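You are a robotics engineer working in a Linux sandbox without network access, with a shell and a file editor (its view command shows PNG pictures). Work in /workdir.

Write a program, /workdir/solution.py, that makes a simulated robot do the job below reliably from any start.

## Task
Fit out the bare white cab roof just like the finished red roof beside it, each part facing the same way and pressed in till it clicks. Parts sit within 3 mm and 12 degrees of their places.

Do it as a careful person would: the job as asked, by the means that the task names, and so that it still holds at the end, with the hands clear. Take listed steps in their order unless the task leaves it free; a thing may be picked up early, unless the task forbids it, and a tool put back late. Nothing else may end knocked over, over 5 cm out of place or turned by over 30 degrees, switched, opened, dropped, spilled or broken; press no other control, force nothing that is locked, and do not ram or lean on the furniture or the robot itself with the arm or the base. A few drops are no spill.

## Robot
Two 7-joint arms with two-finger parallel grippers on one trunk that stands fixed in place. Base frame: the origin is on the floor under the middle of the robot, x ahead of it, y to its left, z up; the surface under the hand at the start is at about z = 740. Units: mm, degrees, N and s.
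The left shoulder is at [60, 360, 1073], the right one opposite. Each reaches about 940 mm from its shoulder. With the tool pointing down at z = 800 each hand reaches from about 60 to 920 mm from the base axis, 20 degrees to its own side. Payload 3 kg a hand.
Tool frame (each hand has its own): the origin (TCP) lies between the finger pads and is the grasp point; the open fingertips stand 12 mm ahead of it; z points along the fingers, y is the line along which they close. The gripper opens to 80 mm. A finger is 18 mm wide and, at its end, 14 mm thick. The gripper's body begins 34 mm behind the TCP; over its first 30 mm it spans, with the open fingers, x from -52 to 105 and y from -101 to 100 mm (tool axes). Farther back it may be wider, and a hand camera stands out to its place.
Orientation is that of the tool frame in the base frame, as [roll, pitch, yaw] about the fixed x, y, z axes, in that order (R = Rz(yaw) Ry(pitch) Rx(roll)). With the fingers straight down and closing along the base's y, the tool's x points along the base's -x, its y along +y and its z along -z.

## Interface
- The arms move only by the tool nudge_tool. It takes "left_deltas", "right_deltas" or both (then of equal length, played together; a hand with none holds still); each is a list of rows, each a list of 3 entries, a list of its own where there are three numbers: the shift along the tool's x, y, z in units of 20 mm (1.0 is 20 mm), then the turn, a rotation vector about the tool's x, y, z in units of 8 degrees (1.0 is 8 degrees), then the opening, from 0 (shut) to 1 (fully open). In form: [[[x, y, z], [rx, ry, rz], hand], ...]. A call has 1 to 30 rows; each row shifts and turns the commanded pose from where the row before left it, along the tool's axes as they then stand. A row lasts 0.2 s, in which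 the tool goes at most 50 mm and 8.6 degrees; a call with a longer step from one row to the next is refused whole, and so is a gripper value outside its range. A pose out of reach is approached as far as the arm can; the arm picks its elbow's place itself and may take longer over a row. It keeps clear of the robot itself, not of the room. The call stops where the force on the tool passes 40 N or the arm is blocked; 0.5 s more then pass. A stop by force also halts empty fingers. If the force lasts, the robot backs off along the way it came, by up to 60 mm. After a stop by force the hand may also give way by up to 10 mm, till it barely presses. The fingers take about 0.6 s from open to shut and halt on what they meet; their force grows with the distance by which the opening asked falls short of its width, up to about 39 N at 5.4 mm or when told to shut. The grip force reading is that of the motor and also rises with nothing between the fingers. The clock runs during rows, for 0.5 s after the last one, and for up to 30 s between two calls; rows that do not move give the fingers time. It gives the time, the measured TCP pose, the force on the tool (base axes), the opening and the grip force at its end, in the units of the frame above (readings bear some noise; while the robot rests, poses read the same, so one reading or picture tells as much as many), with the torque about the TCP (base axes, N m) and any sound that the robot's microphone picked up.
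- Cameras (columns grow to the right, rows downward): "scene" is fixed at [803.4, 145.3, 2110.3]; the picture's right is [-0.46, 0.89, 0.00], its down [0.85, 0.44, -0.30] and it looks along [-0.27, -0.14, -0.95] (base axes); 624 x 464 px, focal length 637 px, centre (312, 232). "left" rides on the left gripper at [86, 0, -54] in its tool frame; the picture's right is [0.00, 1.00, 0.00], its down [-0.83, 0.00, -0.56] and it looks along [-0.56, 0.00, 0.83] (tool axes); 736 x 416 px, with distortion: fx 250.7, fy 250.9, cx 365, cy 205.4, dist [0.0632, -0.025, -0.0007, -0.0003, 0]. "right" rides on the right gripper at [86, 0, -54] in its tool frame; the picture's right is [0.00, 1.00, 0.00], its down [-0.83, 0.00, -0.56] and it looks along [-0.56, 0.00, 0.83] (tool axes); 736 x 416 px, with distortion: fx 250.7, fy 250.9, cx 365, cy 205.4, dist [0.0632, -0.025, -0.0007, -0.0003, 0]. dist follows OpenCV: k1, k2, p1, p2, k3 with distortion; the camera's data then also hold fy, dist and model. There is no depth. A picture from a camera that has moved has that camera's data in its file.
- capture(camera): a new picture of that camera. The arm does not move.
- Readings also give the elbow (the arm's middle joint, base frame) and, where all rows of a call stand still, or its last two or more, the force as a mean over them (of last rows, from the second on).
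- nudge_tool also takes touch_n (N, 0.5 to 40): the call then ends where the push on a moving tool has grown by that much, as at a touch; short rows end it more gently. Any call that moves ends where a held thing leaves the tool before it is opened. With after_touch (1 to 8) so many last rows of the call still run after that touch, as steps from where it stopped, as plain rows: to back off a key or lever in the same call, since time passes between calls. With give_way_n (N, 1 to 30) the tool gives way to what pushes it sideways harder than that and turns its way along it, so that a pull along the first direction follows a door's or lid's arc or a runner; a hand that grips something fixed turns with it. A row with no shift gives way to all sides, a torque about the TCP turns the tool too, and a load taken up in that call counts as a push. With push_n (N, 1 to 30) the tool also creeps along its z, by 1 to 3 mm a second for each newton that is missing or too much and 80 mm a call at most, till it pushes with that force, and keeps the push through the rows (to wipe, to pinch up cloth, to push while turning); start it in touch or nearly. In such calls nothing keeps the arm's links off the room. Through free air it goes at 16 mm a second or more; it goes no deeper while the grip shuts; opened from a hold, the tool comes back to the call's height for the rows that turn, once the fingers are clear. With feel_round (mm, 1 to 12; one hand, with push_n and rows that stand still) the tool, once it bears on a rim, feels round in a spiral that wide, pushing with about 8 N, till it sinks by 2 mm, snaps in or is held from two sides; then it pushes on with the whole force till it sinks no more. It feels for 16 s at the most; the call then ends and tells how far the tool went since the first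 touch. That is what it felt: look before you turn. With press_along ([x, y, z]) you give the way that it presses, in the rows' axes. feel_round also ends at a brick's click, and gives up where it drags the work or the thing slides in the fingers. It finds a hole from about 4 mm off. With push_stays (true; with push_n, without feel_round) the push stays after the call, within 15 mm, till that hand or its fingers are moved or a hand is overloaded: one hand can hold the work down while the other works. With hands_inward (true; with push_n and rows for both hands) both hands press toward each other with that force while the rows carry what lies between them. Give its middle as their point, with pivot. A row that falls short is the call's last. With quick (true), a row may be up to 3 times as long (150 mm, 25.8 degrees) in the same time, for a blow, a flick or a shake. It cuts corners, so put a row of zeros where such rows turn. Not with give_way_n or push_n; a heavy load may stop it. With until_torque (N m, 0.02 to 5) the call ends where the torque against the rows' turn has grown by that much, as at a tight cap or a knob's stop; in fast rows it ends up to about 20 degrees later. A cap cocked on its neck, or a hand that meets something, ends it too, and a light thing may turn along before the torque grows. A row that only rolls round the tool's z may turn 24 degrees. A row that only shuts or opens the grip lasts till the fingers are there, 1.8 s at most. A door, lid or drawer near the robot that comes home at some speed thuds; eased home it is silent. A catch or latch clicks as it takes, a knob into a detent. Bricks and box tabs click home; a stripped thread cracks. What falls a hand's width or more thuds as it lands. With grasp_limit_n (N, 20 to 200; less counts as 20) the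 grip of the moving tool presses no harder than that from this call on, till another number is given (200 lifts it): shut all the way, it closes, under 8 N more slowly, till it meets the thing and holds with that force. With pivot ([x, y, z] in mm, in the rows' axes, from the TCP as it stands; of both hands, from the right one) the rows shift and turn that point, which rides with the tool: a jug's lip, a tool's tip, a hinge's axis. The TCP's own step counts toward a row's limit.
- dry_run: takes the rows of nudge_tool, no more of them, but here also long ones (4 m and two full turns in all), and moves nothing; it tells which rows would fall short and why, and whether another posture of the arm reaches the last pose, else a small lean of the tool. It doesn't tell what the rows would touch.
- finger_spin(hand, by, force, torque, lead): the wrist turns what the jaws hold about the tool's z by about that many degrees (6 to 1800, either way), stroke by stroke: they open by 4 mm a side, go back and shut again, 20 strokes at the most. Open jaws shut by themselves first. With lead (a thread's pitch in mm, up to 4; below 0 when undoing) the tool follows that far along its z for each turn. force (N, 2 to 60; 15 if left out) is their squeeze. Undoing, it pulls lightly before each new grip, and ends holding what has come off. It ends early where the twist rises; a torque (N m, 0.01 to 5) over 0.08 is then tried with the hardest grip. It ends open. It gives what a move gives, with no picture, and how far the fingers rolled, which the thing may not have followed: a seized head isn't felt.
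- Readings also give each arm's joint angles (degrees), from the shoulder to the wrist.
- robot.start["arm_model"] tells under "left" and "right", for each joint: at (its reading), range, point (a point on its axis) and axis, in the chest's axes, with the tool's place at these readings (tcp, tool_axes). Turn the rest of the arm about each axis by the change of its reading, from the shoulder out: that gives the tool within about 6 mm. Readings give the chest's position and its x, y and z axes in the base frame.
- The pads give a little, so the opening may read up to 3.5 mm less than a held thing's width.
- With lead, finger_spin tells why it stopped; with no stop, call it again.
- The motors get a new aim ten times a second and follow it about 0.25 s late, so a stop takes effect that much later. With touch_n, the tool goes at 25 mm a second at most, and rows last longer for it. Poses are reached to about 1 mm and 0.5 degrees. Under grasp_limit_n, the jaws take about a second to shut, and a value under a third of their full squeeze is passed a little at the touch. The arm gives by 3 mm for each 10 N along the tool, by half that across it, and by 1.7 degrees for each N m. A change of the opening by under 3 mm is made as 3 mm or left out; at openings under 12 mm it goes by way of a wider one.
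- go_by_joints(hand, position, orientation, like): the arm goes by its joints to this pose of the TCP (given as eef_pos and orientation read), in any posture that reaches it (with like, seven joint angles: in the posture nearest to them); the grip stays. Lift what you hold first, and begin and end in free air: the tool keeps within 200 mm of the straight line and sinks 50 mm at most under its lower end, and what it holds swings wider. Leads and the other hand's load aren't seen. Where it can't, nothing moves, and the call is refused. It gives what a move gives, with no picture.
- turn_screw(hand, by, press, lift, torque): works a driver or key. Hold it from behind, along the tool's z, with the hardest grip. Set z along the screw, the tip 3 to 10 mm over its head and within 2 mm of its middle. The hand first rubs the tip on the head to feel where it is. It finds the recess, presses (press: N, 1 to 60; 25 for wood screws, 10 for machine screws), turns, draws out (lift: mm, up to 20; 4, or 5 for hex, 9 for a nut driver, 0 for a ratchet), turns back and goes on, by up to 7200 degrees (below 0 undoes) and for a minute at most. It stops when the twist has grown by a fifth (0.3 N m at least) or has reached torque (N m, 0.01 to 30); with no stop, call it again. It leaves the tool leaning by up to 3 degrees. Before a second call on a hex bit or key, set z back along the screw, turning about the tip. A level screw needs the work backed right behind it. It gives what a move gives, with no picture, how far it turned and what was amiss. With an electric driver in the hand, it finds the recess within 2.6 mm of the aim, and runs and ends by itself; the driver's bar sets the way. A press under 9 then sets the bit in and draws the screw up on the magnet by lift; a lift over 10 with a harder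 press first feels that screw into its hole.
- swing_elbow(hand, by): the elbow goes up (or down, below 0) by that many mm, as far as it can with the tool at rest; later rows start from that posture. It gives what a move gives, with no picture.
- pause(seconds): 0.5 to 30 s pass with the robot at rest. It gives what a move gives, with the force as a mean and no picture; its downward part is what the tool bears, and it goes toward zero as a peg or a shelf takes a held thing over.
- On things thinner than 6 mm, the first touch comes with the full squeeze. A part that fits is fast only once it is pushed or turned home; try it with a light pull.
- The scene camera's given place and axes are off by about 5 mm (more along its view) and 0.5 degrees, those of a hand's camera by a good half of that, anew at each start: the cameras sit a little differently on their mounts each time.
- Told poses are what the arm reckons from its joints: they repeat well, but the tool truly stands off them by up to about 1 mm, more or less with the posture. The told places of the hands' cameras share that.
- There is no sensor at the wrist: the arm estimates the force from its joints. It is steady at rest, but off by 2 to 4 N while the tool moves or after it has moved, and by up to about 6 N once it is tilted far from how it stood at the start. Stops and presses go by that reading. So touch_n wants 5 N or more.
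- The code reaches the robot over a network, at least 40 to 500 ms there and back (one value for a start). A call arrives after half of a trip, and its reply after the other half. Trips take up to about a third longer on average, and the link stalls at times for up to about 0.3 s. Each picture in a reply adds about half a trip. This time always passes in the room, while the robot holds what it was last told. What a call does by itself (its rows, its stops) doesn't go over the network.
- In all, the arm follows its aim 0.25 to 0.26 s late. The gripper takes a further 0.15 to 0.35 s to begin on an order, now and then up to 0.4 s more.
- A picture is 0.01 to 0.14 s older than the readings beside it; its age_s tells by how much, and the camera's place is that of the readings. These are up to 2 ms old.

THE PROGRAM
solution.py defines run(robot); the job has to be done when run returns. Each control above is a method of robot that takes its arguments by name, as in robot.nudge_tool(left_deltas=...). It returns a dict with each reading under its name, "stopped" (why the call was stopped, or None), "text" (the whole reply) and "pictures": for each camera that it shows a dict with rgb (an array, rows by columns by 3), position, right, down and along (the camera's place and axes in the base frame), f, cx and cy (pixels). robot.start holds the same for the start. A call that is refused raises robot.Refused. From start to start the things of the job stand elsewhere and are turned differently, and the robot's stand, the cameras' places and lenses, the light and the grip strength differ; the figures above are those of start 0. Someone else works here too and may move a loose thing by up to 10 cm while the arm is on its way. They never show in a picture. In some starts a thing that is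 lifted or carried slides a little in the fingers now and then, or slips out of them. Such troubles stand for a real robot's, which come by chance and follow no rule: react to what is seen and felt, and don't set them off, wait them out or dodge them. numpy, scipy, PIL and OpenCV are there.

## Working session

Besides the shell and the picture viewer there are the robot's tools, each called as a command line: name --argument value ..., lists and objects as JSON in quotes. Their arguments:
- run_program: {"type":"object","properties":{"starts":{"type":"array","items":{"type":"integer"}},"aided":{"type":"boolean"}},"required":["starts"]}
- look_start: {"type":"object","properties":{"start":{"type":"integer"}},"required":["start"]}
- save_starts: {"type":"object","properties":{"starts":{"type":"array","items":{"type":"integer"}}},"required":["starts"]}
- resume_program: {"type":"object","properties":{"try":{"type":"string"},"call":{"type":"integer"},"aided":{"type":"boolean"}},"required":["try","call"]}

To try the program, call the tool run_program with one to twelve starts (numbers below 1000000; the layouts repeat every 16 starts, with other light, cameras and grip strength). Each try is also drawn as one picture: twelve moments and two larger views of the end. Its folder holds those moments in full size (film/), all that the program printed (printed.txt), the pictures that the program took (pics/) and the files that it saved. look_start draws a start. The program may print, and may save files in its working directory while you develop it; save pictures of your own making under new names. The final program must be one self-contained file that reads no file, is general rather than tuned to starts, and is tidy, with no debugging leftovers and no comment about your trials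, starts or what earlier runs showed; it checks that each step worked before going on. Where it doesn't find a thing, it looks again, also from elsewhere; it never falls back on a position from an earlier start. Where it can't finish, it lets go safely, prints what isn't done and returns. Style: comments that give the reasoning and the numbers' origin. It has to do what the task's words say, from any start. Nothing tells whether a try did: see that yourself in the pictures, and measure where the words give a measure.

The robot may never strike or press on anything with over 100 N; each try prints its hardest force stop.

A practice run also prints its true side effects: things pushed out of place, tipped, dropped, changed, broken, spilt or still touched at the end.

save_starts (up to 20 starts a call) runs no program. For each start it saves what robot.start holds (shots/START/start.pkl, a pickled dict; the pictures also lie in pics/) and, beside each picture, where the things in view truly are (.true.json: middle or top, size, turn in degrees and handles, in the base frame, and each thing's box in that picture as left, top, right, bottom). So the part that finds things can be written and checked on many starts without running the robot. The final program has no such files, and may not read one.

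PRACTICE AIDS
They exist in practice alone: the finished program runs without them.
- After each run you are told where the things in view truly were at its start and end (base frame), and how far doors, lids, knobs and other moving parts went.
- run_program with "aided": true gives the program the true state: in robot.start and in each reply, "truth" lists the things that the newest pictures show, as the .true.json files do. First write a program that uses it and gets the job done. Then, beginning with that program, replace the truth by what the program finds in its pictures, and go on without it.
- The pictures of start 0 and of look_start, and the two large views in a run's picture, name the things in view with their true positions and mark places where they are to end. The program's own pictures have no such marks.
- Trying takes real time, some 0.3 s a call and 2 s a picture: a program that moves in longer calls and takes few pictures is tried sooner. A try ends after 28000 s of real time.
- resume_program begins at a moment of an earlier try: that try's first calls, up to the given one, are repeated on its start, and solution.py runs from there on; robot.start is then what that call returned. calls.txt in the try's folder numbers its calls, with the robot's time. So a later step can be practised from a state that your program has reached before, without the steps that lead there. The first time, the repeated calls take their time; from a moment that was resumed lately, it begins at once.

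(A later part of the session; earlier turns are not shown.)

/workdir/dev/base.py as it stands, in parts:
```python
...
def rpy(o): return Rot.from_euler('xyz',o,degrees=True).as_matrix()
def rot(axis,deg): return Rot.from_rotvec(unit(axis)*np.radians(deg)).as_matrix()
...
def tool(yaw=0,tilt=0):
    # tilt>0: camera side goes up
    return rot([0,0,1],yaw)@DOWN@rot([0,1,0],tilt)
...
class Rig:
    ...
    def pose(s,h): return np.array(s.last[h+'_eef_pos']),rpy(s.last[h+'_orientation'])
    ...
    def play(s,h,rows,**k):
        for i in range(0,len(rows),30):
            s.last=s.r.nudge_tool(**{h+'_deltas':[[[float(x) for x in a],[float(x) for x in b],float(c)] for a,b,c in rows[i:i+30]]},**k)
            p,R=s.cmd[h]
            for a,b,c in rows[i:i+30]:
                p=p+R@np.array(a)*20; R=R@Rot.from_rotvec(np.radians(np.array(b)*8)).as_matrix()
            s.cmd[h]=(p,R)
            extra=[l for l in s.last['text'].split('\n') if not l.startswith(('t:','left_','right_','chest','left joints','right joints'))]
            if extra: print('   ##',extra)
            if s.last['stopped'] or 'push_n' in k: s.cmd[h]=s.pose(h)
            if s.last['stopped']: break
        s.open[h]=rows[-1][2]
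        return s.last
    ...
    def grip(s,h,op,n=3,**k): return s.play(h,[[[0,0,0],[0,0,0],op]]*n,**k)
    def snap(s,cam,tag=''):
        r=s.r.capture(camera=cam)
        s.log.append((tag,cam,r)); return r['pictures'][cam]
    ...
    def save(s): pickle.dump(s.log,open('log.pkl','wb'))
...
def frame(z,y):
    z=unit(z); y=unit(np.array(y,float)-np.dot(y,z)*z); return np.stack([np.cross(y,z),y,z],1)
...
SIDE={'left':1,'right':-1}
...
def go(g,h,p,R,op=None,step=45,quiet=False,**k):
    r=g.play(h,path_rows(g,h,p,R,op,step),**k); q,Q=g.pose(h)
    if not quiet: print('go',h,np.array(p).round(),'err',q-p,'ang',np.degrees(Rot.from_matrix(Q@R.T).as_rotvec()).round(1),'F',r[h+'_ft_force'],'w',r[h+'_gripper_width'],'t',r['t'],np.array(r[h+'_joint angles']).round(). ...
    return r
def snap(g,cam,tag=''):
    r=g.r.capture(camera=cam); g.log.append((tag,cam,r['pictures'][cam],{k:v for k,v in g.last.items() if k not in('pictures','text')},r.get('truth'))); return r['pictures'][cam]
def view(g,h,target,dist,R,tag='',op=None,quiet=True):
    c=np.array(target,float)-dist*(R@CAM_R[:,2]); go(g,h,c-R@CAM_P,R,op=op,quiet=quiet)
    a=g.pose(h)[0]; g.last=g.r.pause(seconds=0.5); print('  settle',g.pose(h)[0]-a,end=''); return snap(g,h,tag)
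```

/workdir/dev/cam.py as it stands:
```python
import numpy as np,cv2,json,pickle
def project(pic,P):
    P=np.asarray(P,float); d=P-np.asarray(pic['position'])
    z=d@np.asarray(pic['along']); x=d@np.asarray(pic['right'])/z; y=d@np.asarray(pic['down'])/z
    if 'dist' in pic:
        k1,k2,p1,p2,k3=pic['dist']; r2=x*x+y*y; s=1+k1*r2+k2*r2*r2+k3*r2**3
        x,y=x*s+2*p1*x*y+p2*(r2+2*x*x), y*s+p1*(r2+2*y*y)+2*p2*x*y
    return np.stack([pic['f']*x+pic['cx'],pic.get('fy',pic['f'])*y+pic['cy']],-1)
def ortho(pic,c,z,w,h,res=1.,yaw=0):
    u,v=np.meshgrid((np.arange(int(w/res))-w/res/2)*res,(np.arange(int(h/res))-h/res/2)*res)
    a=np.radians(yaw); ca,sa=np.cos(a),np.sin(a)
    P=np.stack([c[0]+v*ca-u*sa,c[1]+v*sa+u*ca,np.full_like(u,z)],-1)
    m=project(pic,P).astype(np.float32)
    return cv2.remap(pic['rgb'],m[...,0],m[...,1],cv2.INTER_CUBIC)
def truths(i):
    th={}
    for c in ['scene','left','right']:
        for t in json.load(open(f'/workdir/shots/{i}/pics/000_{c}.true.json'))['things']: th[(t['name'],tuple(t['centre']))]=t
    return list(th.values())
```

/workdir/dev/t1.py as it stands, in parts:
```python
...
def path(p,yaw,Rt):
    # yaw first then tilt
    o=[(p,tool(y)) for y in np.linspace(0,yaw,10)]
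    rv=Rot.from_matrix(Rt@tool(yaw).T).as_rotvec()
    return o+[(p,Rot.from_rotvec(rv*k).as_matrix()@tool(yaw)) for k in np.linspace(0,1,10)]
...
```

View /workdir/v/a.png

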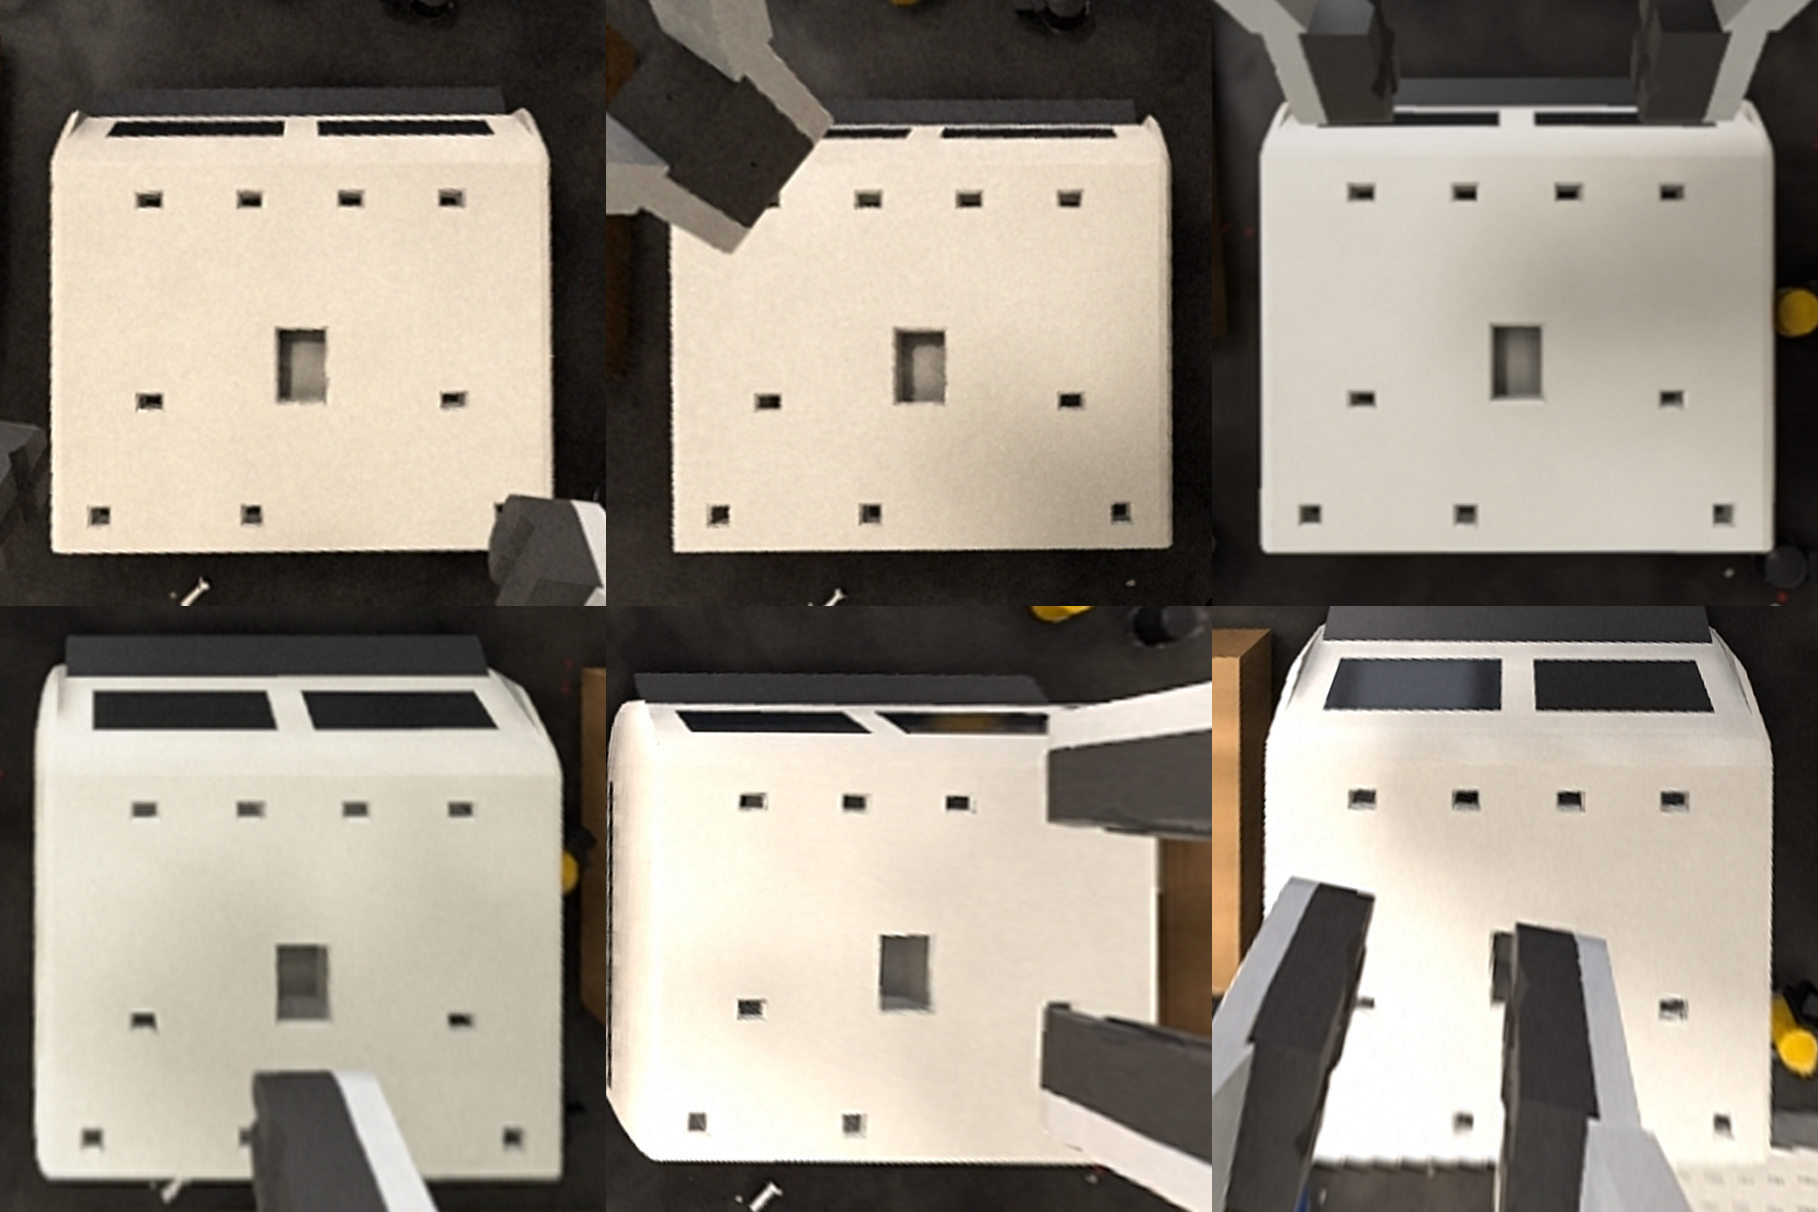

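```bash
cd /workdir; cat > dev/t2.py <<'EOF'
exec(open('dev/base.py').read());exec(open('dev/cam.py').read())
from scipy.optimize import least_squares
S0=np.array([[-51,-35],[-17,-35],[17,-35],[51,-35],[-51,33],[51,33],[0,21],[-68,70.5],[68,70.5],[-17,70.5]],float)
SZ=np.array([[9,6]]*6+[[17,25]]+[[7,7]]*3,float)
def W(roof,xy,z=780):
    xy=np.asarray(xy,float);c,s=np.cos(np.radians(roof[2])),np.sin(np.radians(roof[2]))
    return np.stack([roof[0]+c*xy[...,0]-s*xy[...,1],roof[1]+s*xy[...,0]+c*xy[...,1],np.full(xy.shape[:-1],z)],-1)
def detect(pic,roof,k,r=0.33):
    h=SZ[k]/2+8;u,v=np.meshgrid(np.arange(-h[0],h[0],r),np.arange(-h[1],h[1],r))
    m=project(pic,W(roof,np.stack([u,v],-1)+S0[k])).astype(np.float32)
    if m.min()<2 or m[...,0].max()>733 or m[...,1].max()>413: return
    g=cv2.remap(pic['rgb'].astype(np.float32).mean(2),m[...,0],m[...,1],cv2.INTER_CUBIC)
    bg=np.percentile(g,70); 
    if bg<120: return
    d=1-g/bg
    n,lab,st,ce=cv2.connectedComponentsWithStats((d>0.25).astype(np.uint8))
    best=None
    for i in range(1,n):
        x,y,w,hh,a=st[i]
        if x==0 or y==0 or x+w==g.shape[1] or y+hh==g.shape[0]: continue
        if 0.5<a*r*r/SZ[k].prod()<1.4: best=i
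    if best is None: return
    mk=cv2.dilate((lab==best).astype(np.uint8),np.ones((7,7)))>0
    w=np.clip((d-0.08)/0.3,0,1)*mk
    c=np.array([(w*u).sum(),(w*v).sum()])/w.sum()
    return project(pic,W(roof,c+S0[k])),np.sqrt(12*np.array([(w*(u-c[0])**2).sum(),(w*(v-c[1])**2).sum()])/w.sum())
data=[];sz={k:[] for k in range(10)}
for st,roof in [(1,[610,80,-82]),(2,[648,90,-90]),(4,[600,72,-88])]:
    l=pickle.load(open(f'runs/004_start{st}/log.pkl','rb'))
    for h in('left','right'):
        obs=[]
        for tag,cam,pic,rd,_ in l:
            if cam!=h: continue
            o={k:detect(pic,roof,k) for k in range(10)};o={k:v for k,v in o.items() if v is not None}
            for k in o: sz[k].append(o[k][1])
            R=rpy(rd[h+'_orientation']);p=np.array(rd[h+'_eef_pos'])
            Rg=np.stack([pic['right'],pic['down'],pic['along']],1)@CAM_R.T
            pg=pic['position']-Rg@[86,0,-54.4]
            obs.append((pic,(p,R),(pg,Rg),list(o),np.array([v[0] for v in o.values()])))
        print(st,h,[len(o[3]) for o in obs],np.array([o[2][0]-o[1][0] for o in obs]).mean(0),np.array([o[2][0]-o[1][0] for o in obs]).std(0))
        data.append((roof,obs))
print({k:np.median(v,0).round(1).tolist() for k,v in sz.items()})
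def campic(pic,T,e):
    p,R=T;C=R@Rot.from_rotvec(np.radians(e[3:])).as_matrix()@CAM_R
    return dict(pic,position=p+R@(np.array([86,0,-54.4])+e[:3]),right=C[:,0],down=C[:,1],along=C[:,2])
for mode in(1,2):
    def res(x,pri=True):
        S=S0+x[:20].reshape(10,2);o=[]
        for i,(roof,obs) in enumerate(data):
            y=x[20+10*i:30+10*i]
            for ob in obs:
                if len(ob[3]): o.append((project(campic(ob[0],ob[mode],y[:6]),W(np.array(roof)+y[6:9],S[ob[3]],780+y[9]))-ob[4]).ravel())
            if pri:o.append(y[6:]*[.3,.3,.5,.1])
        return np.concatenate(o)
    r=least_squares(res,np.zeros(20+10*len(data)),loss='soft_l1',f_scale=.5)
    print(mode,'rms',res(r.x,False).std(),np.median(np.abs(res(r.x,False))));print((S0+r.x[:20].reshape(10,2)).T);print(r.x[20:].reshape(-1,10))
    if mode==1: pickle.dump(r.x[20:].reshape(-1,10),open('dev/cal004.pkl','wb'))
EOF
python3 dev/t2.py
```

```text
1 left [8, 6, 7, 8, 9, 8, 9, 5, 9] [0.27 1.72 0.12] [0.26 0.14 0.1 ]
1 right [8, 9, 8, 8, 9, 7, 9, 8, 7] [-1.02 -0.25  0.34] [0.22 0.24 0.15]
2 left [9, 7, 8, 8, 9, 8, 9, 5, 9] [-1.87  0.18  0.03] [0.27 0.23 0.13]
2 right [8, 9, 8, 8, 9, 7, 9, 7, 6] [ 0.19 -0.92  0.33] [0.29 0.29 0.18]
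4 left [9, 7, 8, 9, 9, 9, 9, 5, 6] [ 1.65  1.03 -0.08] [0.25 0.16 0.13]
4 right [8, 8, 8, 8, 9, 6, 9, 6, 7] [-0.8   0.64  0.4 ] [0.12 0.22 0.17]
{0: [8.6, 5.7], 1: [8.8, 5.7], 2: [8.9, 5.7], 3: [9.0, 5.6], 4: [8.8, 5.7], 5: [8.8, 5.4], 6: [17.4, 25.2], 7: [6.8, 6.8], 8: [7.2, 6.4], 9: nan}
1 rms 0.272168319987388 0.1699921433992415
[[-50.72 -16.85  17.12  51.09 -50.52  51.37   0.46 -67.36  68.41   2.79]
 [-34.29 -34.4  -34.53 -34.67  33.59  33.1   21.26  71.55  70.96  59.69]]
[[-0.19  1.62 -4.34 -0.12  0.54 -0.09 -0.14 -0.14  0.58 -0.24]
 [-0.39  1.26  0.03  0.06 -0.09  1.11  0.61  0.08 -0.25 -0.14]
 [-1.05 -0.04  0.44 -0.06  0.17  0.05 -0.67  0.16  0.16  0.08]
 [-0.89  0.08  4.39 -0.17 -0.06  0.11 -0.17 -0.49 -0.03  0.02]
 [-1.99  0.8   6.37 -0.31 -0.15  0.23  0.13  0.33 -0.42 -0.19]
 [-2.41 -0.23  1.    0.04  0.   -0.19  0.23  0.12  0.01 -0.54]]
2 rms 0.2606526426329739 0.16086845870037791
[[-51.03 -17.2   16.73  50.64 -50.77  50.99   0.14 -67.53  68.04  -5.17]
 [-34.22 -34.35 -34.51 -34.69  33.58  32.98  21.2   71.54  70.79  54.26]]
[[-0.85  1.57 -4.26 -0.17  0.64  0.03  0.33  1.04  0.51 -0.32]
 [-0.52  1.79 -0.06 -0.1  -0.11  1.63  0.   -0.87 -0.72  0.72]
 [-1.62 -0.07  0.76 -0.05  0.18  0.03 -2.34 -0.06  0.26 -0.22]
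 [-1.66  0.23  4.32 -0.16  0.03  0.16  0.21 -1.69  0.01  0.35]
 [-2.61  0.47  6.14 -0.29 -0.04  0.1   1.95  0.96 -0.2  -0.19]
 [-2.48  0.02  0.91  0.11 -0.01 -0.12 -0.54  0.39  0.06  0.29]]
numpy/_core/fromnumeric.py:3860: RuntimeWarning: Mean of empty slice.
  return _methods._mean(a, axis=axis, dtype=dtype,
numpy/_core/_methods.py:144: RuntimeWarning: invalid value encountered in scalar divide
  ret = ret.dtype.type(ret / rcount)
```

```bash
cd /workdir
python3 - <<'EOF'
s=open('dev/base.py').read()
s=s.replace("if s.last['stopped'] or 'push_n' in k:","if s.last['stopped'] or 'push_n' in k or 'out of reach' in s.last['text']:")
s=s.replace("a=g.pose(h)[0]; g.last=g.r.pause(seconds=0.5); print('  settle',g.pose(h)[0]-a,end='');","g.last=g.r.pause(seconds=0.5);")
s+='''
def d2(a): return np.array([np.cos(np.radians(a)),np.sin(np.radians(a)),0])
def calviews(g,h,c):
    s=SIDE[h]
    for yaw,tilt,d,op,off in[(0,10,190,.5,-20),(-60*s,25,200,.2,0),(-120*s,20,200,0,0),(-180*s,34,200,.5,0),(-90*s,0,190,1,-20)]:
        R=tool(yaw,tilt); view(g,h,c-off*rot([0,0,1],yaw)@[-1,0,0],d,R,f'cal {yaw} {tilt}',op=op)
'''
open('dev/base.py','w').write(s)
EOF
cat > dev/e4.py <<'EOF'
def run(robot):
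    g=Rig(robot); Q=dict(quiet=True)
    c=np.array([556,-79,780.])
    park={'left':[450,420,1020],'right':[450,-420,1020]}
    for h in('left','right'): go(g,h,park[h],tool(),**Q)
    for h in('left','right'):
        calviews(g,h,c); go(g,h,park[h],tool(),**Q)
    def pick(h,p,yaw,op,tilt=0):
        p=np.array(p,float);R=tool(yaw,tilt)
        go(g,h,[p[0],p[1],900],R,op=op,**Q); go(g,h,p+[0,0,20],R,**Q); go(g,h,p,R,step=10,**Q); g.grip(h,0,1)
        print('grip',g.last[h+'_gripper_width'],g.last[h+'_grasp_force'])
        go(g,h,[p[0],p[1],900],R,**Q); print('  up',g.last[h+'_gripper_width'])
    def put(h,p,yaw,op):
        p=np.array(p,float);R=tool(yaw)
        go(g,h,[p[0],p[1],900],R,**Q); go(g,h,p+[0,0,10],R,**Q); go(g,h,p,R,step=5,**Q); g.grip(h,op,2); go(g,h,[p[0],p[1],900],R,**Q)
    def show(tag,tilt=0):
        # right holds, left looks from +Y
        go(g,'right',[520,-40,930],tool(90,tilt),**Q)
        R=frame([0,-1,-0.15],[0,0,1]); 
        go(g,'left',[520,200,930],tool(0),**Q)
        go(g,'left',[520,60,915],R,**Q)
        for y in(90,60,120):
            go(g,'right',[520,-40,930],tool(y,tilt),**Q); g.last=robot.pause(seconds=.5); snap(g,'left',tag); snap(g,'right',tag)
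        go(g,'left',[520,250,950],R,**Q)
    h='right'
    pick(h,np.array([436,49,753.5])-6*d2(61),61,.45); put(h,[555,-120,793.7],0,.45)
    pick(h,np.array([426,-177,753.5])-6.5*d2(-80),100,.65); put(h,[555,-35,793.7],90,.65)
    pick(h,np.array([630,-315,753.5])-6.5*d2(70),70,.85); put(h,[605,-80,793.7],0,.85)
    for t in([555,-120,786],[555,-35,786],[605,-80,786]):
        for yaw,tilt in((0,0),(90,0),(180,34),(180,-5)):
            view(g,h,t,105 if tilt<30 else 120,tool(yaw,tilt),'on roof',op=1)
    go(g,h,[500,-150,930],tool(0),**Q)
    pick(h,[640,-213,756],159,.75); show('cooler'); put(h,[640,-213,756.3],159,.75)
    pick(h,[584,93,777],90,.5); show('beacon'); put(h,[450,-250,769],90,.5)
    go(g,h,park[h],tool(),**Q)
    for yaw in(0,-90,-180): view(g,'left',[553,288,790],140,tool(yaw,0),'red',op=1)
    g.save()
EOF
cat dev/base.py dev/e4.py > solution.py
```

```text
(no output)
```

run_program --starts '[0]'

```text
start 0: the program ran to its end; ended at 314 s after 163 calls; force stops 0; side effects: none; picture: runs/005_start0/film.png
truly, at the start (base frame, mm): bare cab roof middle [556.0, -79.0, 760.0], turned -87.0 degrees; spot lamp middle [436.0, 49.0, 746.0], turned -29.0 degrees; spot lamp middle [432.0, -131.0, 746.0], turned 163.0 degrees; spot lamp middle [446.0, 101.0, 746.0], turned -154.0 degrees; spot lamp middle [497.0, 46.0, 746.0], turned -103.0 degrees; long air horn middle [630.0, -315.0, 747.0], turned 84.0 degrees; short air horn middle [426.0, -177.0, 747.0], turned -51.0 degrees; beacon middle [584.0, 93.0, 765.0], turned -168.0 degrees; beacon middle [627.0, 163.0, 748.0], turned 95.0 degrees; roof cooler middle [640.0, -213.0, 751.0], turned 69.0 degrees; aerial middle [577.0, -261.0, 793.0], turned -89.0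 degrees; lamp block middle [545.0, 108.0, 749.0], turned -90.0 degrees; horn block middle [536.0, -234.0, 749.0], turned -89.0 degrees; finished cab roof middle [553.0, 288.0, 799.0], turned -86.0 degrees; loading ramp middle [720.0, 227.0, 746.0], turned -90.0 degrees; spare floor panel middle [745.0, 0.0, 744.0], turned -90.0 degrees
truly, at the end (base frame, mm): bare cab roof middle [556.0, -79.0, 760.0], turned -87.0 degrees; spot lamp middle [573.0, -123.0, 786.0], turned -44.0 degrees; spot lamp middle [432.0, -131.0, 746.0], turned 163.0 degrees; spot lamp middle [446.0, 101.0, 746.0], turned -154.0 degrees; spot lamp middle [497.0, 46.0, 746.0], turned -103.0 degrees; long air horn middle [612.0, -80.0, 787.0], turned 15.0 degrees; short air horn middle [555.0, -43.0, 787.0], turned -62.0 degrees; beacon middle [449.0, -251.0, 755.0], turned -167.0 degrees; beacon middle [627.0, 163.0, 748.0], turned 95.0 degrees; roof cooler middle [644.0, -212.0, 751.0], turned 72.0 degrees; aerial middle [590.0, -260.0, 793.0], turned -88.0 degrees; finished cab roof middle [553.0, 288.0, 799.0], turned -86.0 degrees; lamp block middle [543.0, 108.0, 749.0], turned -91.0 degrees; loading ramp middle [720.0, 227.0, 746.0], turned -90.0 degrees; stray screw middle [664.0, 93.0, 742.0], turned -111.0 degrees; white bracket blank middle [825.0, 300.0, 742.0], turned -90.0 degrees
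grip 16.4 39.1
  up 16.4
grip 32.5 39.0
  up 32.5
grip 48.1 38.9
  up 48.1
grip 35.6 38.9
  up 35.6
grip 12.7 39.2
  up 12.7
```

```bash
cd /workdir; python3 -c "
import sys;sys.path.insert(0,'dev')
from cam import *
l=pickle.load(open('runs/005_start0/log.pkl','rb'))
print([(i,x[0],x[1]) for i,x in enumerate(l)])
ims=[]
for k,t in zip(range(10,22),[[570,-122,786]]*4+[[555,-42,786]]*4+[[611,-80,786]]*4):
    p=l[k][2];u,v=project(p,t); ims.append(cv2.resize(cv2.getRectSubPix(p['rgb'],(140,140),(u,v)),None,fx=3,fy=3,interpolation=cv2.INTER_CUBIC))
cv2.imwrite('v/a.png',np.vstack([np.hstack(ims[k*4:k*4+4]) for k in range(3)])[...,::-1])
ims=[]
for k in (22,24,26,28,30,32):
    p=l[k][2];u,v=project(p,[520,-40,922]); ims.append(cv2.resize(cv2.getRectSubPix(p['rgb'],(120,100),(u,v)),None,fx=4,fy=4,interpolation=cv2.INTER_CUBIC))
cv2.imwrite('v/b.png',np.vstack([np.hstack(ims[k*3:k*3+3]) for k in range(2)])[...,::-1])
"
```

```text
[(0, 'cal 0 10', 'left'), (1, 'cal -60 25', 'left'), (2, 'cal -120 20', 'left'), (3, 'cal -180 34', 'left'), (4, 'cal -90 0', 'left'), (5, 'cal 0 10', 'right'), (6, 'cal 60 25', 'right'), (7, 'cal 120 20', 'right'), (8, 'cal 180 34', 'right'), (9, 'cal 90 0', 'right'), (10, 'on roof', 'right'), (11, 'on roof', 'right'), (12, 'on roof', 'right'), (13, 'on roof', 'right'), (14, 'on roof', 'right'), (15, 'on roof', 'right'), (16, 'on roof', 'right'), (17, 'on roof', 'right'), (18, 'on roof', 'right'), (19, 'on roof', 'right'), (20, 'on roof', 'right'), (21, 'on roof', 'right'), (22, 'cooler', 'left'), (23, 'cooler', 'right'), (24, 'cooler', 'left'), (25, 'cooler', 'right'), (26, 'cooler', 'left'), (27, 'cooler', 'right'), (28, 'beacon', 'left'), (29, 'beacon', 'right'), (30, 'beacon', 'left'), (31, 'beacon', 'right'), (32, 'beacon', 'left'), (33, 'beacon',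 'right'), (34, 'red', 'left'), (35, 'red', 'left'), (36, 'red', 'left')]
```

View /workdir/v/a.png

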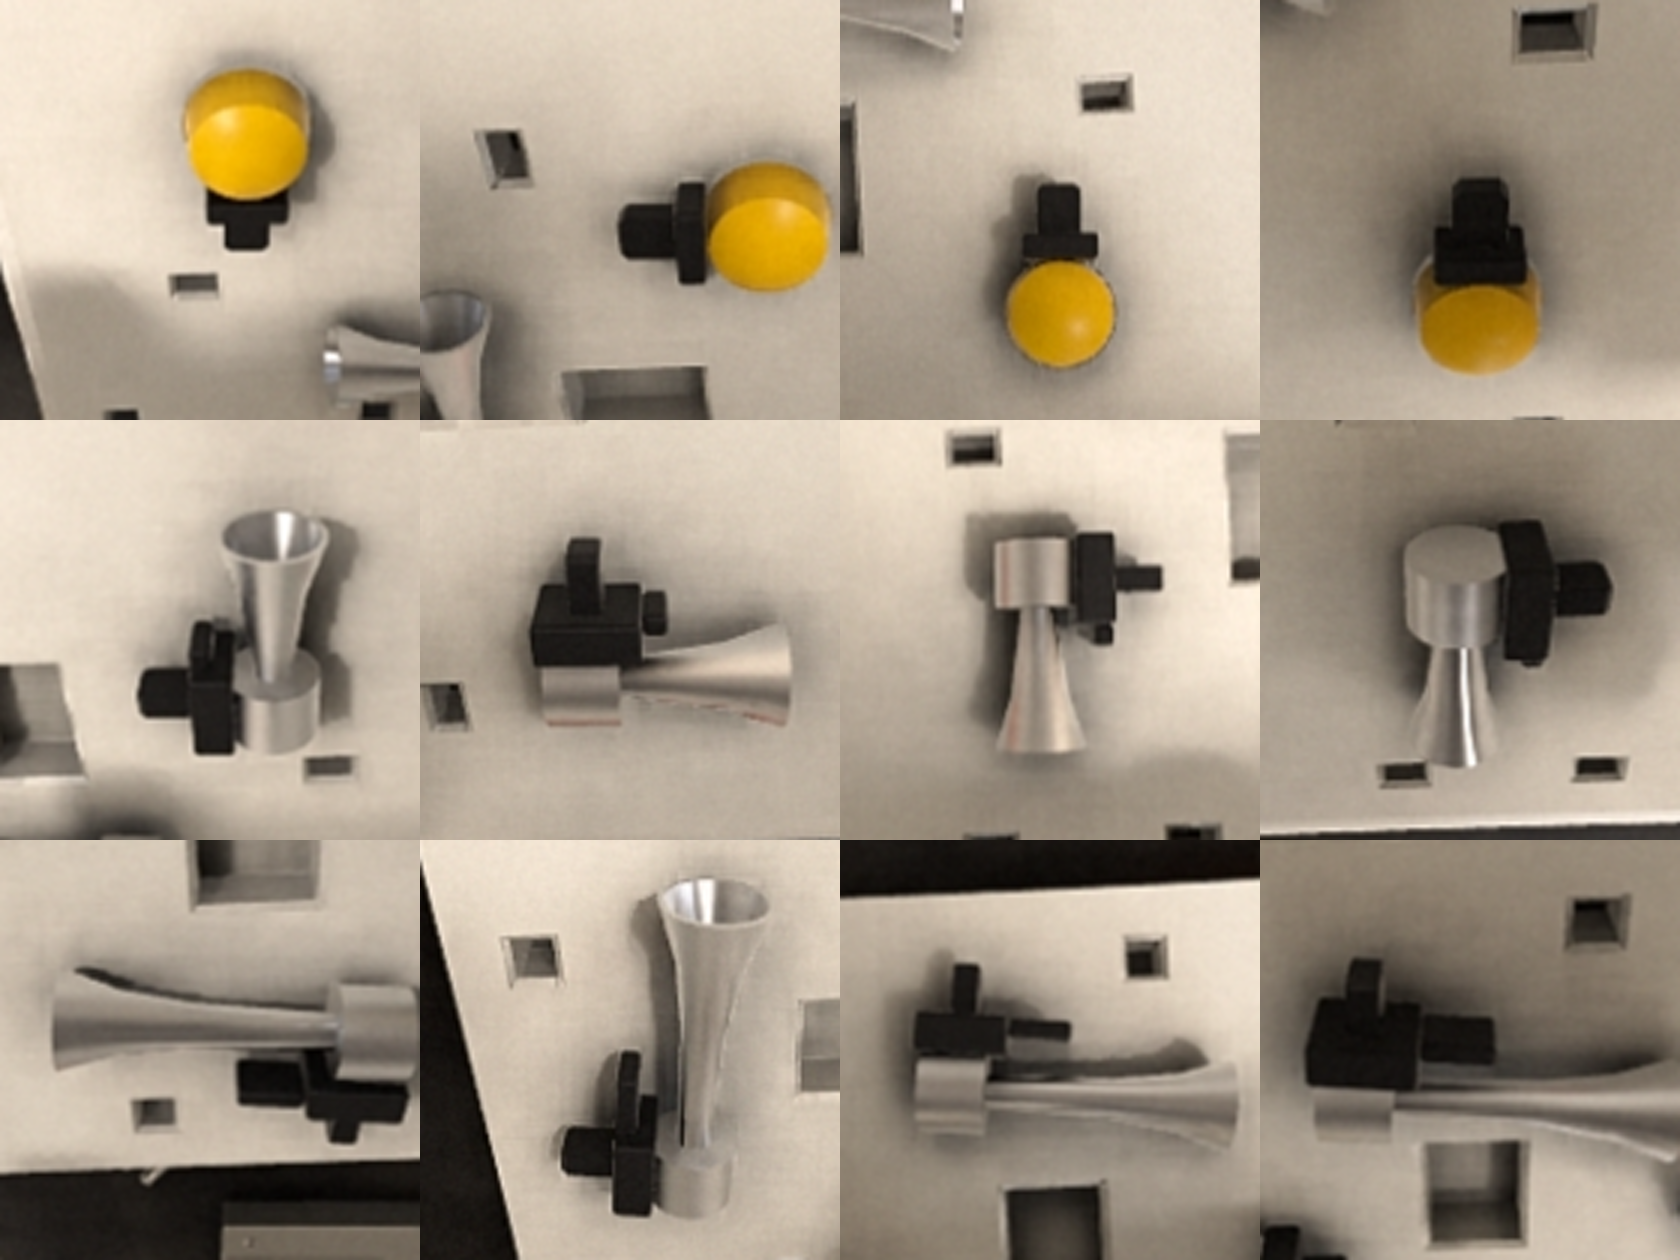

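View /workdir/v/b.png

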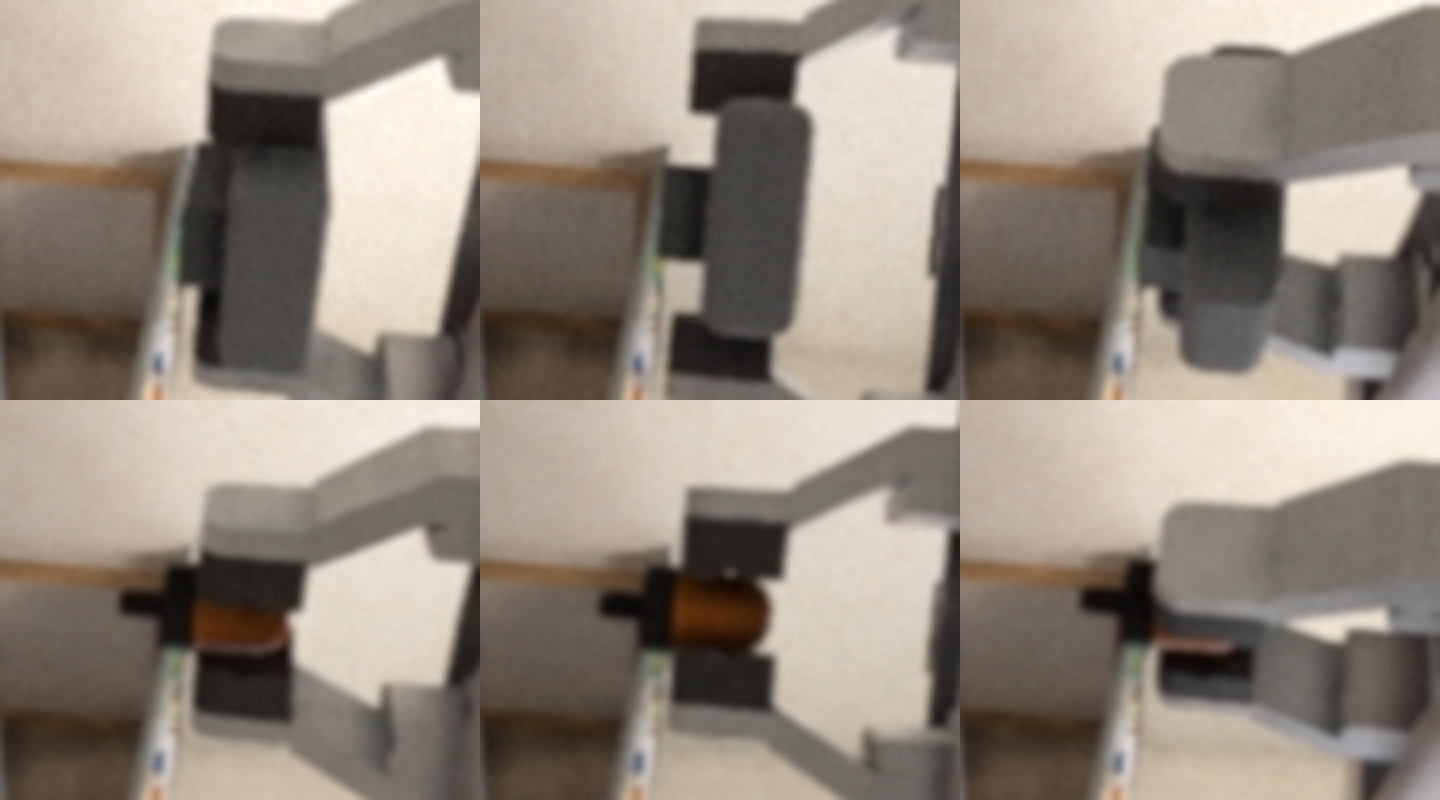

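```bash
cd /workdir; cat > dev/geo.py <<'EOF'
exec(open('/workdir/dev/base.py').read());exec(open('/workdir/dev/cam.py').read())
from scipy.optimize import least_squares
from scipy.spatial import ConvexHull
from scipy.ndimage import map_coordinates
S0=np.array([[-51,-34.5],[-17,-34.5],[17,-34.5],[51,-34.5],[-51,33.4],[51,33.4],[0,21.3],[-68,71.2],[68,71.2],[17,71.2]],float)
SZ=np.array([[9,6]]*6+[[17,25]]+[[7,7]]*3,float)
src=open('/workdir/dev/t2.py').read()
exec(src[src.index('def W('):src.index('data=[]')]); exec(src[src.index('def campic'):src.index('for mode in')])
def calib(l,roof,h):
    obs=[]
    for tag,cam,pic,rd,_ in l:
        if cam!=h or not tag.startswith('cal'): continue
        o={k:detect(pic,roof,k) for k in range(10)};o={k:v for k,v in o.items() if v is not None}
        obs.append((pic,(np.array(rd[h+'_eef_pos']),rpy(rd[h+'_orientation'])),list(o),np.array([v[0] for v in o.values()])))
    def res(y): return np.concatenate([(project(campic(ob[0],ob[1],y[:6]),W(np.array(roof)+y[6:9],S0[ob[2]],780+y[9]))-ob[3]).ravel() for ob in obs if len(ob[2])]+[y[6:]*[.03,.03,.05,.5]])
    r=least_squares(res,np.zeros(10),loss='soft_l1',f_scale=.5); print(h,r.x,np.median(np.abs(r.fun))); return r.x[:6]
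def calpic(e,cal): 
    tag,h,pic,rd,_=e; return campic(pic,(np.array(rd[h+'_eef_pos']),rpy(rd[h+'_orientation'])),cal[h])
def box(x,y,z): return np.array([[a,b,c] for a in x for b in y for c in z],float)
def lathe(axis,centre,*rings,n=24):
    a=np.arange(n)*2*np.pi/n; o=[]
    for t,r in rings:
        u,v=r*np.cos(a),r*np.sin(a); w=np.full(n,float(t))
        o.append(np.stack([u,w,v] if axis=='y' else [u,v,w],1)+centre)
    return np.vstack(o)
def draw(im,pic,pieces,p,R,o,sc):
    for V in pieces:
        uv=(project(pic,V@R.T+p)-o+.5)*sc-.5
        cv2.polylines(im,[(cv2.convexHull(uv.astype(np.float32))*16).astype(np.int32)],True,(0,255,0),1,cv2.LINE_AA,4)
def crop(pic,c,n,sc):
    o=np.round(project(pic,c)-n/2).astype(int)
    im=cv2.warpAffine(pic['rgb'],np.float32([[1,0,-o[0]],[0,1,-o[1]]]),(n,n))
    return cv2.resize(im,None,fx=sc,fy=sc,interpolation=cv2.INTER_CUBIC),o
EOF
cat > dev/t3.py <<'EOF'
exec(open('/workdir/dev/geo.py').read())
l=pickle.load(open('runs/005_start0/log.pkl','rb'))
cal={h:calib(l,[556,-79,-87],h) for h in('left','right')}; pickle.dump(cal,open('dev/cal005.pkl','wb'))
from scipy.optimize import minimize
def mask(pic,pieces,p,R,o,n,sc=4):
    im=np.zeros((n*sc,n*sc),np.uint8)
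    for V in pieces:
        uv=(project(pic,V@R.T+p)-o+.5)*sc-.5
        cv2.fillConvexPoly(im,(cv2.convexHull(uv.astype(np.float32))*16).astype(np.int32),255,cv2.LINE_AA,4)
    return im
def lamp(d): 
    return [box([-d[0],d[0]],[-d[1],d[1]],[-8,0]),box([-d[2],d[2]],[-d[3],d[3]],[0,d[4]])],[lathe('y',[0,0,13],(d[5],8.6),(d[6],8.4),(d[7],d[8]),(d[9],.5))]
def lie(x,kind):
    R=rot([0,0,1],x[2])@(rot([1,0,0],90+x[4]) if kind=='lamp' else rot([0,1,0],-90+x[4])); return np.array([x[0],x[1],x[3]]),R
def horn(L):
    def f(d): return [box([-d[0],d[0]],[-d[1],d[1]],[-8,0]),box([-d[2],d[2]],[-d[3],d[3]],[0,d[4]]),box([-d[5],d[5]],[-d[6],-d[3]-.5],[0,d[7]])],[lathe('y',[0,0,12],(d[8],6),(d[9],6))]
    return f
ims=[]
for kind,f,ks,x0,d0 in[('lamp',lamp,range(10,14),[568,-120,-90,786.5,0],[3.3,1.8,6,4,4,-5,2,5,7.5,6.5]),('horn',horn(33),range(14,18),[564,-48,-90,787,0],[3.3,1.8,6,7,6,3,10.5,3,-4,6]),('horn',horn(49),range(18,22),[618,-64,0,787,0],[3.3,1.8,6,7,6,3,16,3,-4,6])]:
    pics=[calpic(l[k],cal) for k in ks]; n=120; c=[x0[0],x0[1],786]
    cr=[crop(p,c,n,4) for p in pics]
    T=[]
    for im,o in cr:
        g=im.astype(np.float32); mx=g.max(2); bg=np.percentile(mx,60)
        dark=np.clip((bg*.55-mx)/(bg*.25),0,1); ye=np.clip(((g[...,0]-g[...,2])/(g[...,0]+1)-.35)/.3,0,1)*(1-dark)
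        T.append((dark,ye))
    if kind=='horn':
        # coarse: peg to the dark blob
        best=min(((sum((((mask(p,f(d0)[0],*lie([x0[0]+a,x0[1]+b,x0[2]+yy,787,0],kind),o,n)/255-t[0])**2).sum() for p,(im,o),t in zip(pics,cr,T))),a,b,yy) for a in range(-24,25,4) for b in range(-24,25,4) for yy in(0,)))
        x0=[x0[0]+best[1],x0[1]+best[2],x0[2]+best[3],787,0]
    def res(y,s):
        p,R=lie(y[:5],kind); bl,he=f(y[5:]); out=[]
        for pic,(im,o),t in zip(pics,cr,T):
            b=mask(pic,bl,p,R,o,n)/255.; 
            if kind=='lamp':
                hm=mask(pic,he,p,R,o,n)/255.; e=np.maximum(b,hm)-np.clip(t[0]+t[1],0,1)
            else:
                hm=cv2.dilate(mask(pic,he,p,R,o,n),np.ones((9,9)))/255.; e=(b-t[0])*(1-W0[len(out)])
            out.append(cv2.GaussianBlur(e,(0,0),s)[::4,::4].ravel())
        return np.r_[np.concatenate(out),(y[5:]-d0)*.3,y[4]*.3]
    y=np.r_[x0,d0].astype(float)
    for s in(12,4,3):
        W0=[cv2.dilate(mask(pic,f(y[5:])[1],*lie(y[:5],kind),o,n),np.ones((9,9)))/255. for pic,(im,o) in zip(pics,cr)]
        for it in range(6):
            r=res(y,s); J=np.stack([(res(y+np.eye(len(y))[i]*.2,s)-res(y-np.eye(len(y))[i]*.2,s))/.4 for i in range(len(y) if s<10 else 3)],1)
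            y[:J.shape[1]]-=np.linalg.solve(J.T@J+np.eye(J.shape[1]),J.T@r)
    print(kind,y[:5],y[5:])
    for pic,(im,o) in zip(pics,cr):
        bl,he=f(y[5:]); draw(im,pic,bl+he,*lie(y[:5],kind),o,4); ims.append(im[40:-40,40:-40])
    pickle.dump(y,open(f'dev/fit{ks[0]}.pkl','wb'))
cv2.imwrite('v/a.png',np.vstack([np.hstack(ims[k*4:k*4+4]) for k in range(3)])[...,::-1])
EOF
time python3 dev/t3.py
```

```text
left [ 1.72  1.1   0.63  0.39 -0.07 -0.94  0.2   0.08  0.38 -0.51] 0.14489583627562297
right [ 1.57 -3.85 -0.76 -0.17  0.02 -0.28  0.18  0.38 -0.29  0.05] 0.13170581848523
lamp [ 568.21 -119.51  -88.47  786.73   -0.79] [ 3.7   0.94  6.04  3.56  4.66 -3.83  2.35  2.68  8.54  6.5 ]
horn [564.48 -47.51 -88.06 787.17   1.8 ] [ 3.4   1.82  6.11  6.76  7.12  2.99 10.21  3.2  -4.    6.  ]
horn [617.4  -63.1   -2.55 787.21   1.51] [ 3.37  1.8   6.62  6.54  6.32  4.05 16.28  2.59 -4.    6.  ]
real	0m46.771s
user	0m49.390s
sys	0m0.456s
```

View /workdir/v/a.png

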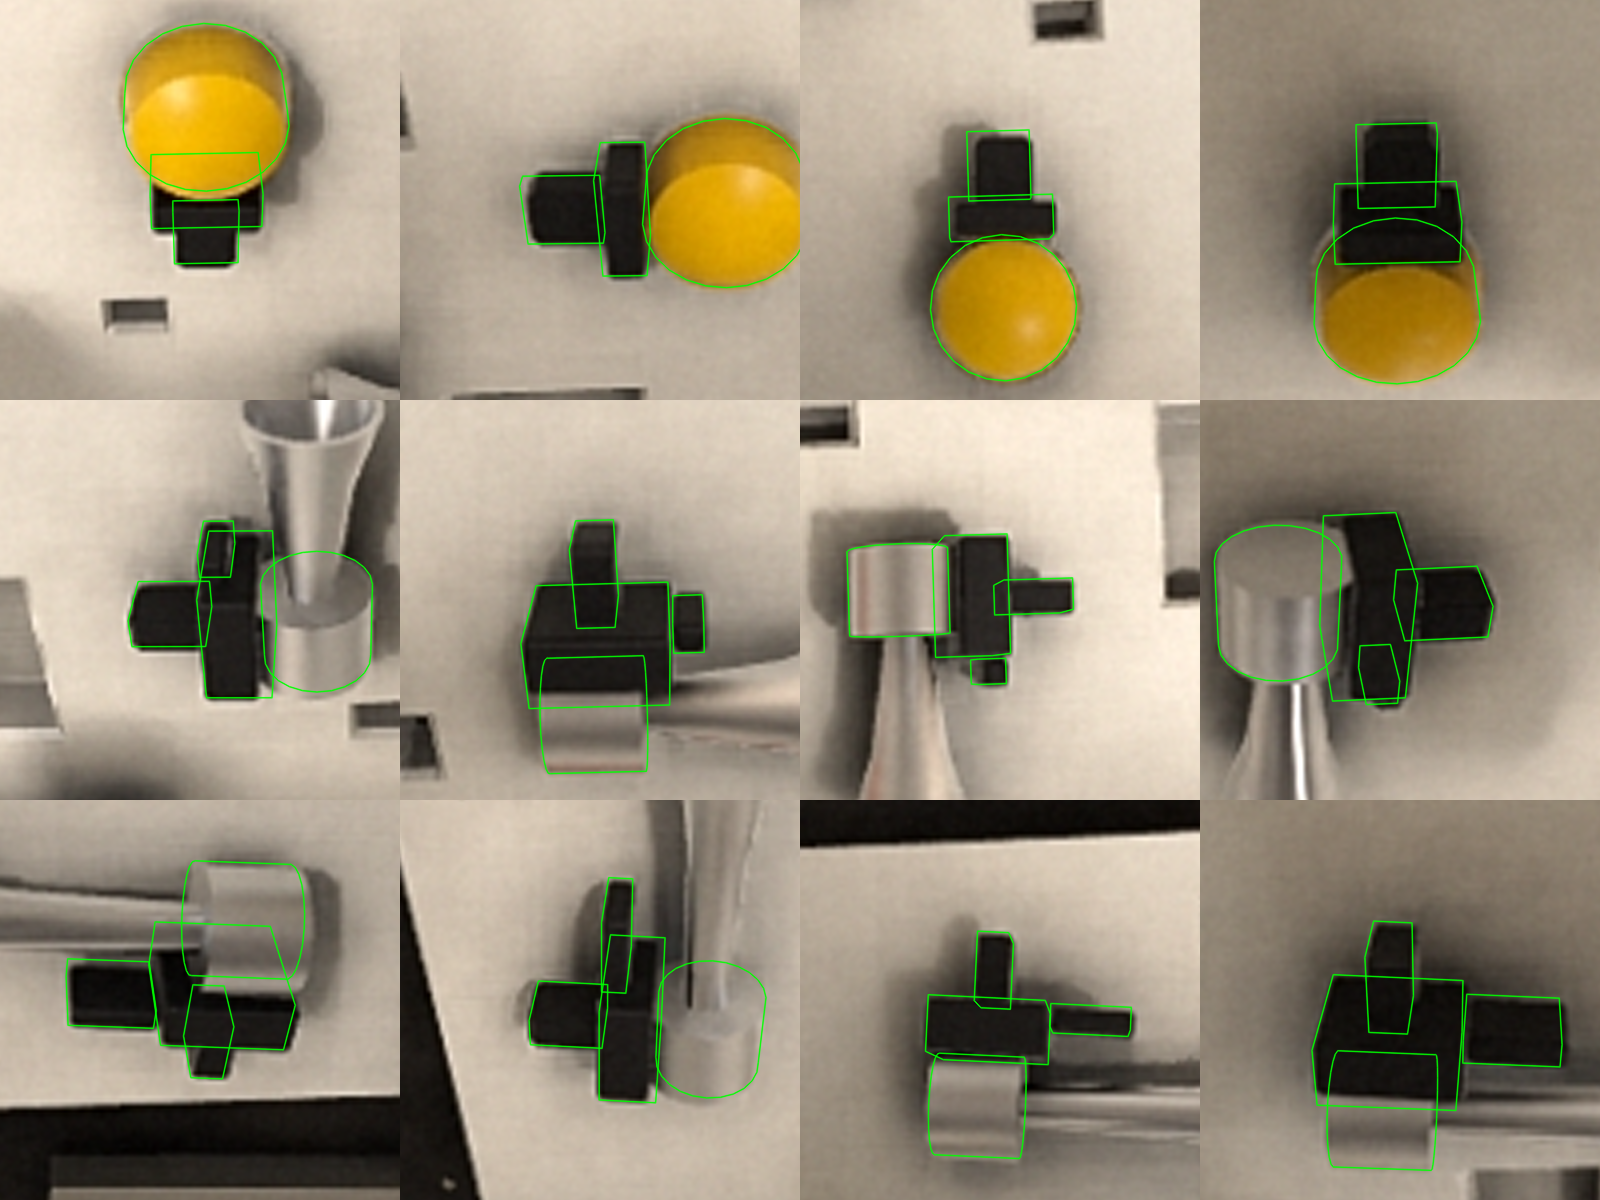

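```bash
cd /workdir; cat > dev/t4.py <<'EOF'
exec(open('/workdir/dev/geo.py').read())
l=pickle.load(open('runs/005_start0/log.pkl','rb')); cal=pickle.load(open('dev/cal005.pkl','rb'))
lamp=[box([-6,6],[-4,4],[0,4.3]),lathe('y',[0,0,13],(-6.5,5),(-5.8,9),(-3.8,9)),lathe('y',[0,0,13],(-3.8,8.6),(3.5,8.3),(5.5,5),(6.5,.5))]
def horn(L):
    m=7-L
    return [box([-7,7],[-7,7],[0,5.5]),lathe('y',[0,0,12],(-4,6),(6,6)),lathe('y',[0,0,12],(-4,2.4),(-4+(m+4)*.5,3.5)),lathe('y',[0,0,12],(-4+(m+4)*.5,3.5),(-4+(m+4)*.8,5)),lathe('y',[0,0,12],(-4+(m+4)*.8,5),(m,7))]
beacon=[lathe('z',[0,0,0],(0,8),(5.5,8)),lathe('z',[0,0,0],(5.5,7),(17,6.8),(20.5,5),(22.5,2.5),(23,.3))]
aerial=[lathe('z',[0,0,0],(0,6),(18,5)),lathe('z',[0,0,0],(18,1.2),(72,1.2)),lathe('z',[0,0,0],(72,2.2),(78,2.2))]
cooler=[box([-18,18],[-24,24],[0,15])]
parts=[lamp]*4+[horn(49),horn(33),cooler,beacon,beacon,aerial]
roof=[553,288,-86]; R=rot([0,0,1],roof[2]); ims=[]
for k in(35,36):
    pic=calpic(l[k],cal); im,o=crop(pic,[556,288,795],380,2.5)
    for P,s in zip(parts,S0): draw(im,pic,P,W(roof,s),R,o,2.5)
    ims.append(im)
cv2.imwrite('v/a.png',np.hstack(ims)[...,::-1])
EOF
python3 dev/t4.py; P=runs/005_start0/pics; ls $P | grep png | tail -5
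```

```text
178_left.png
179_right.png
190_left.png
194_left.png
197_left.png
```

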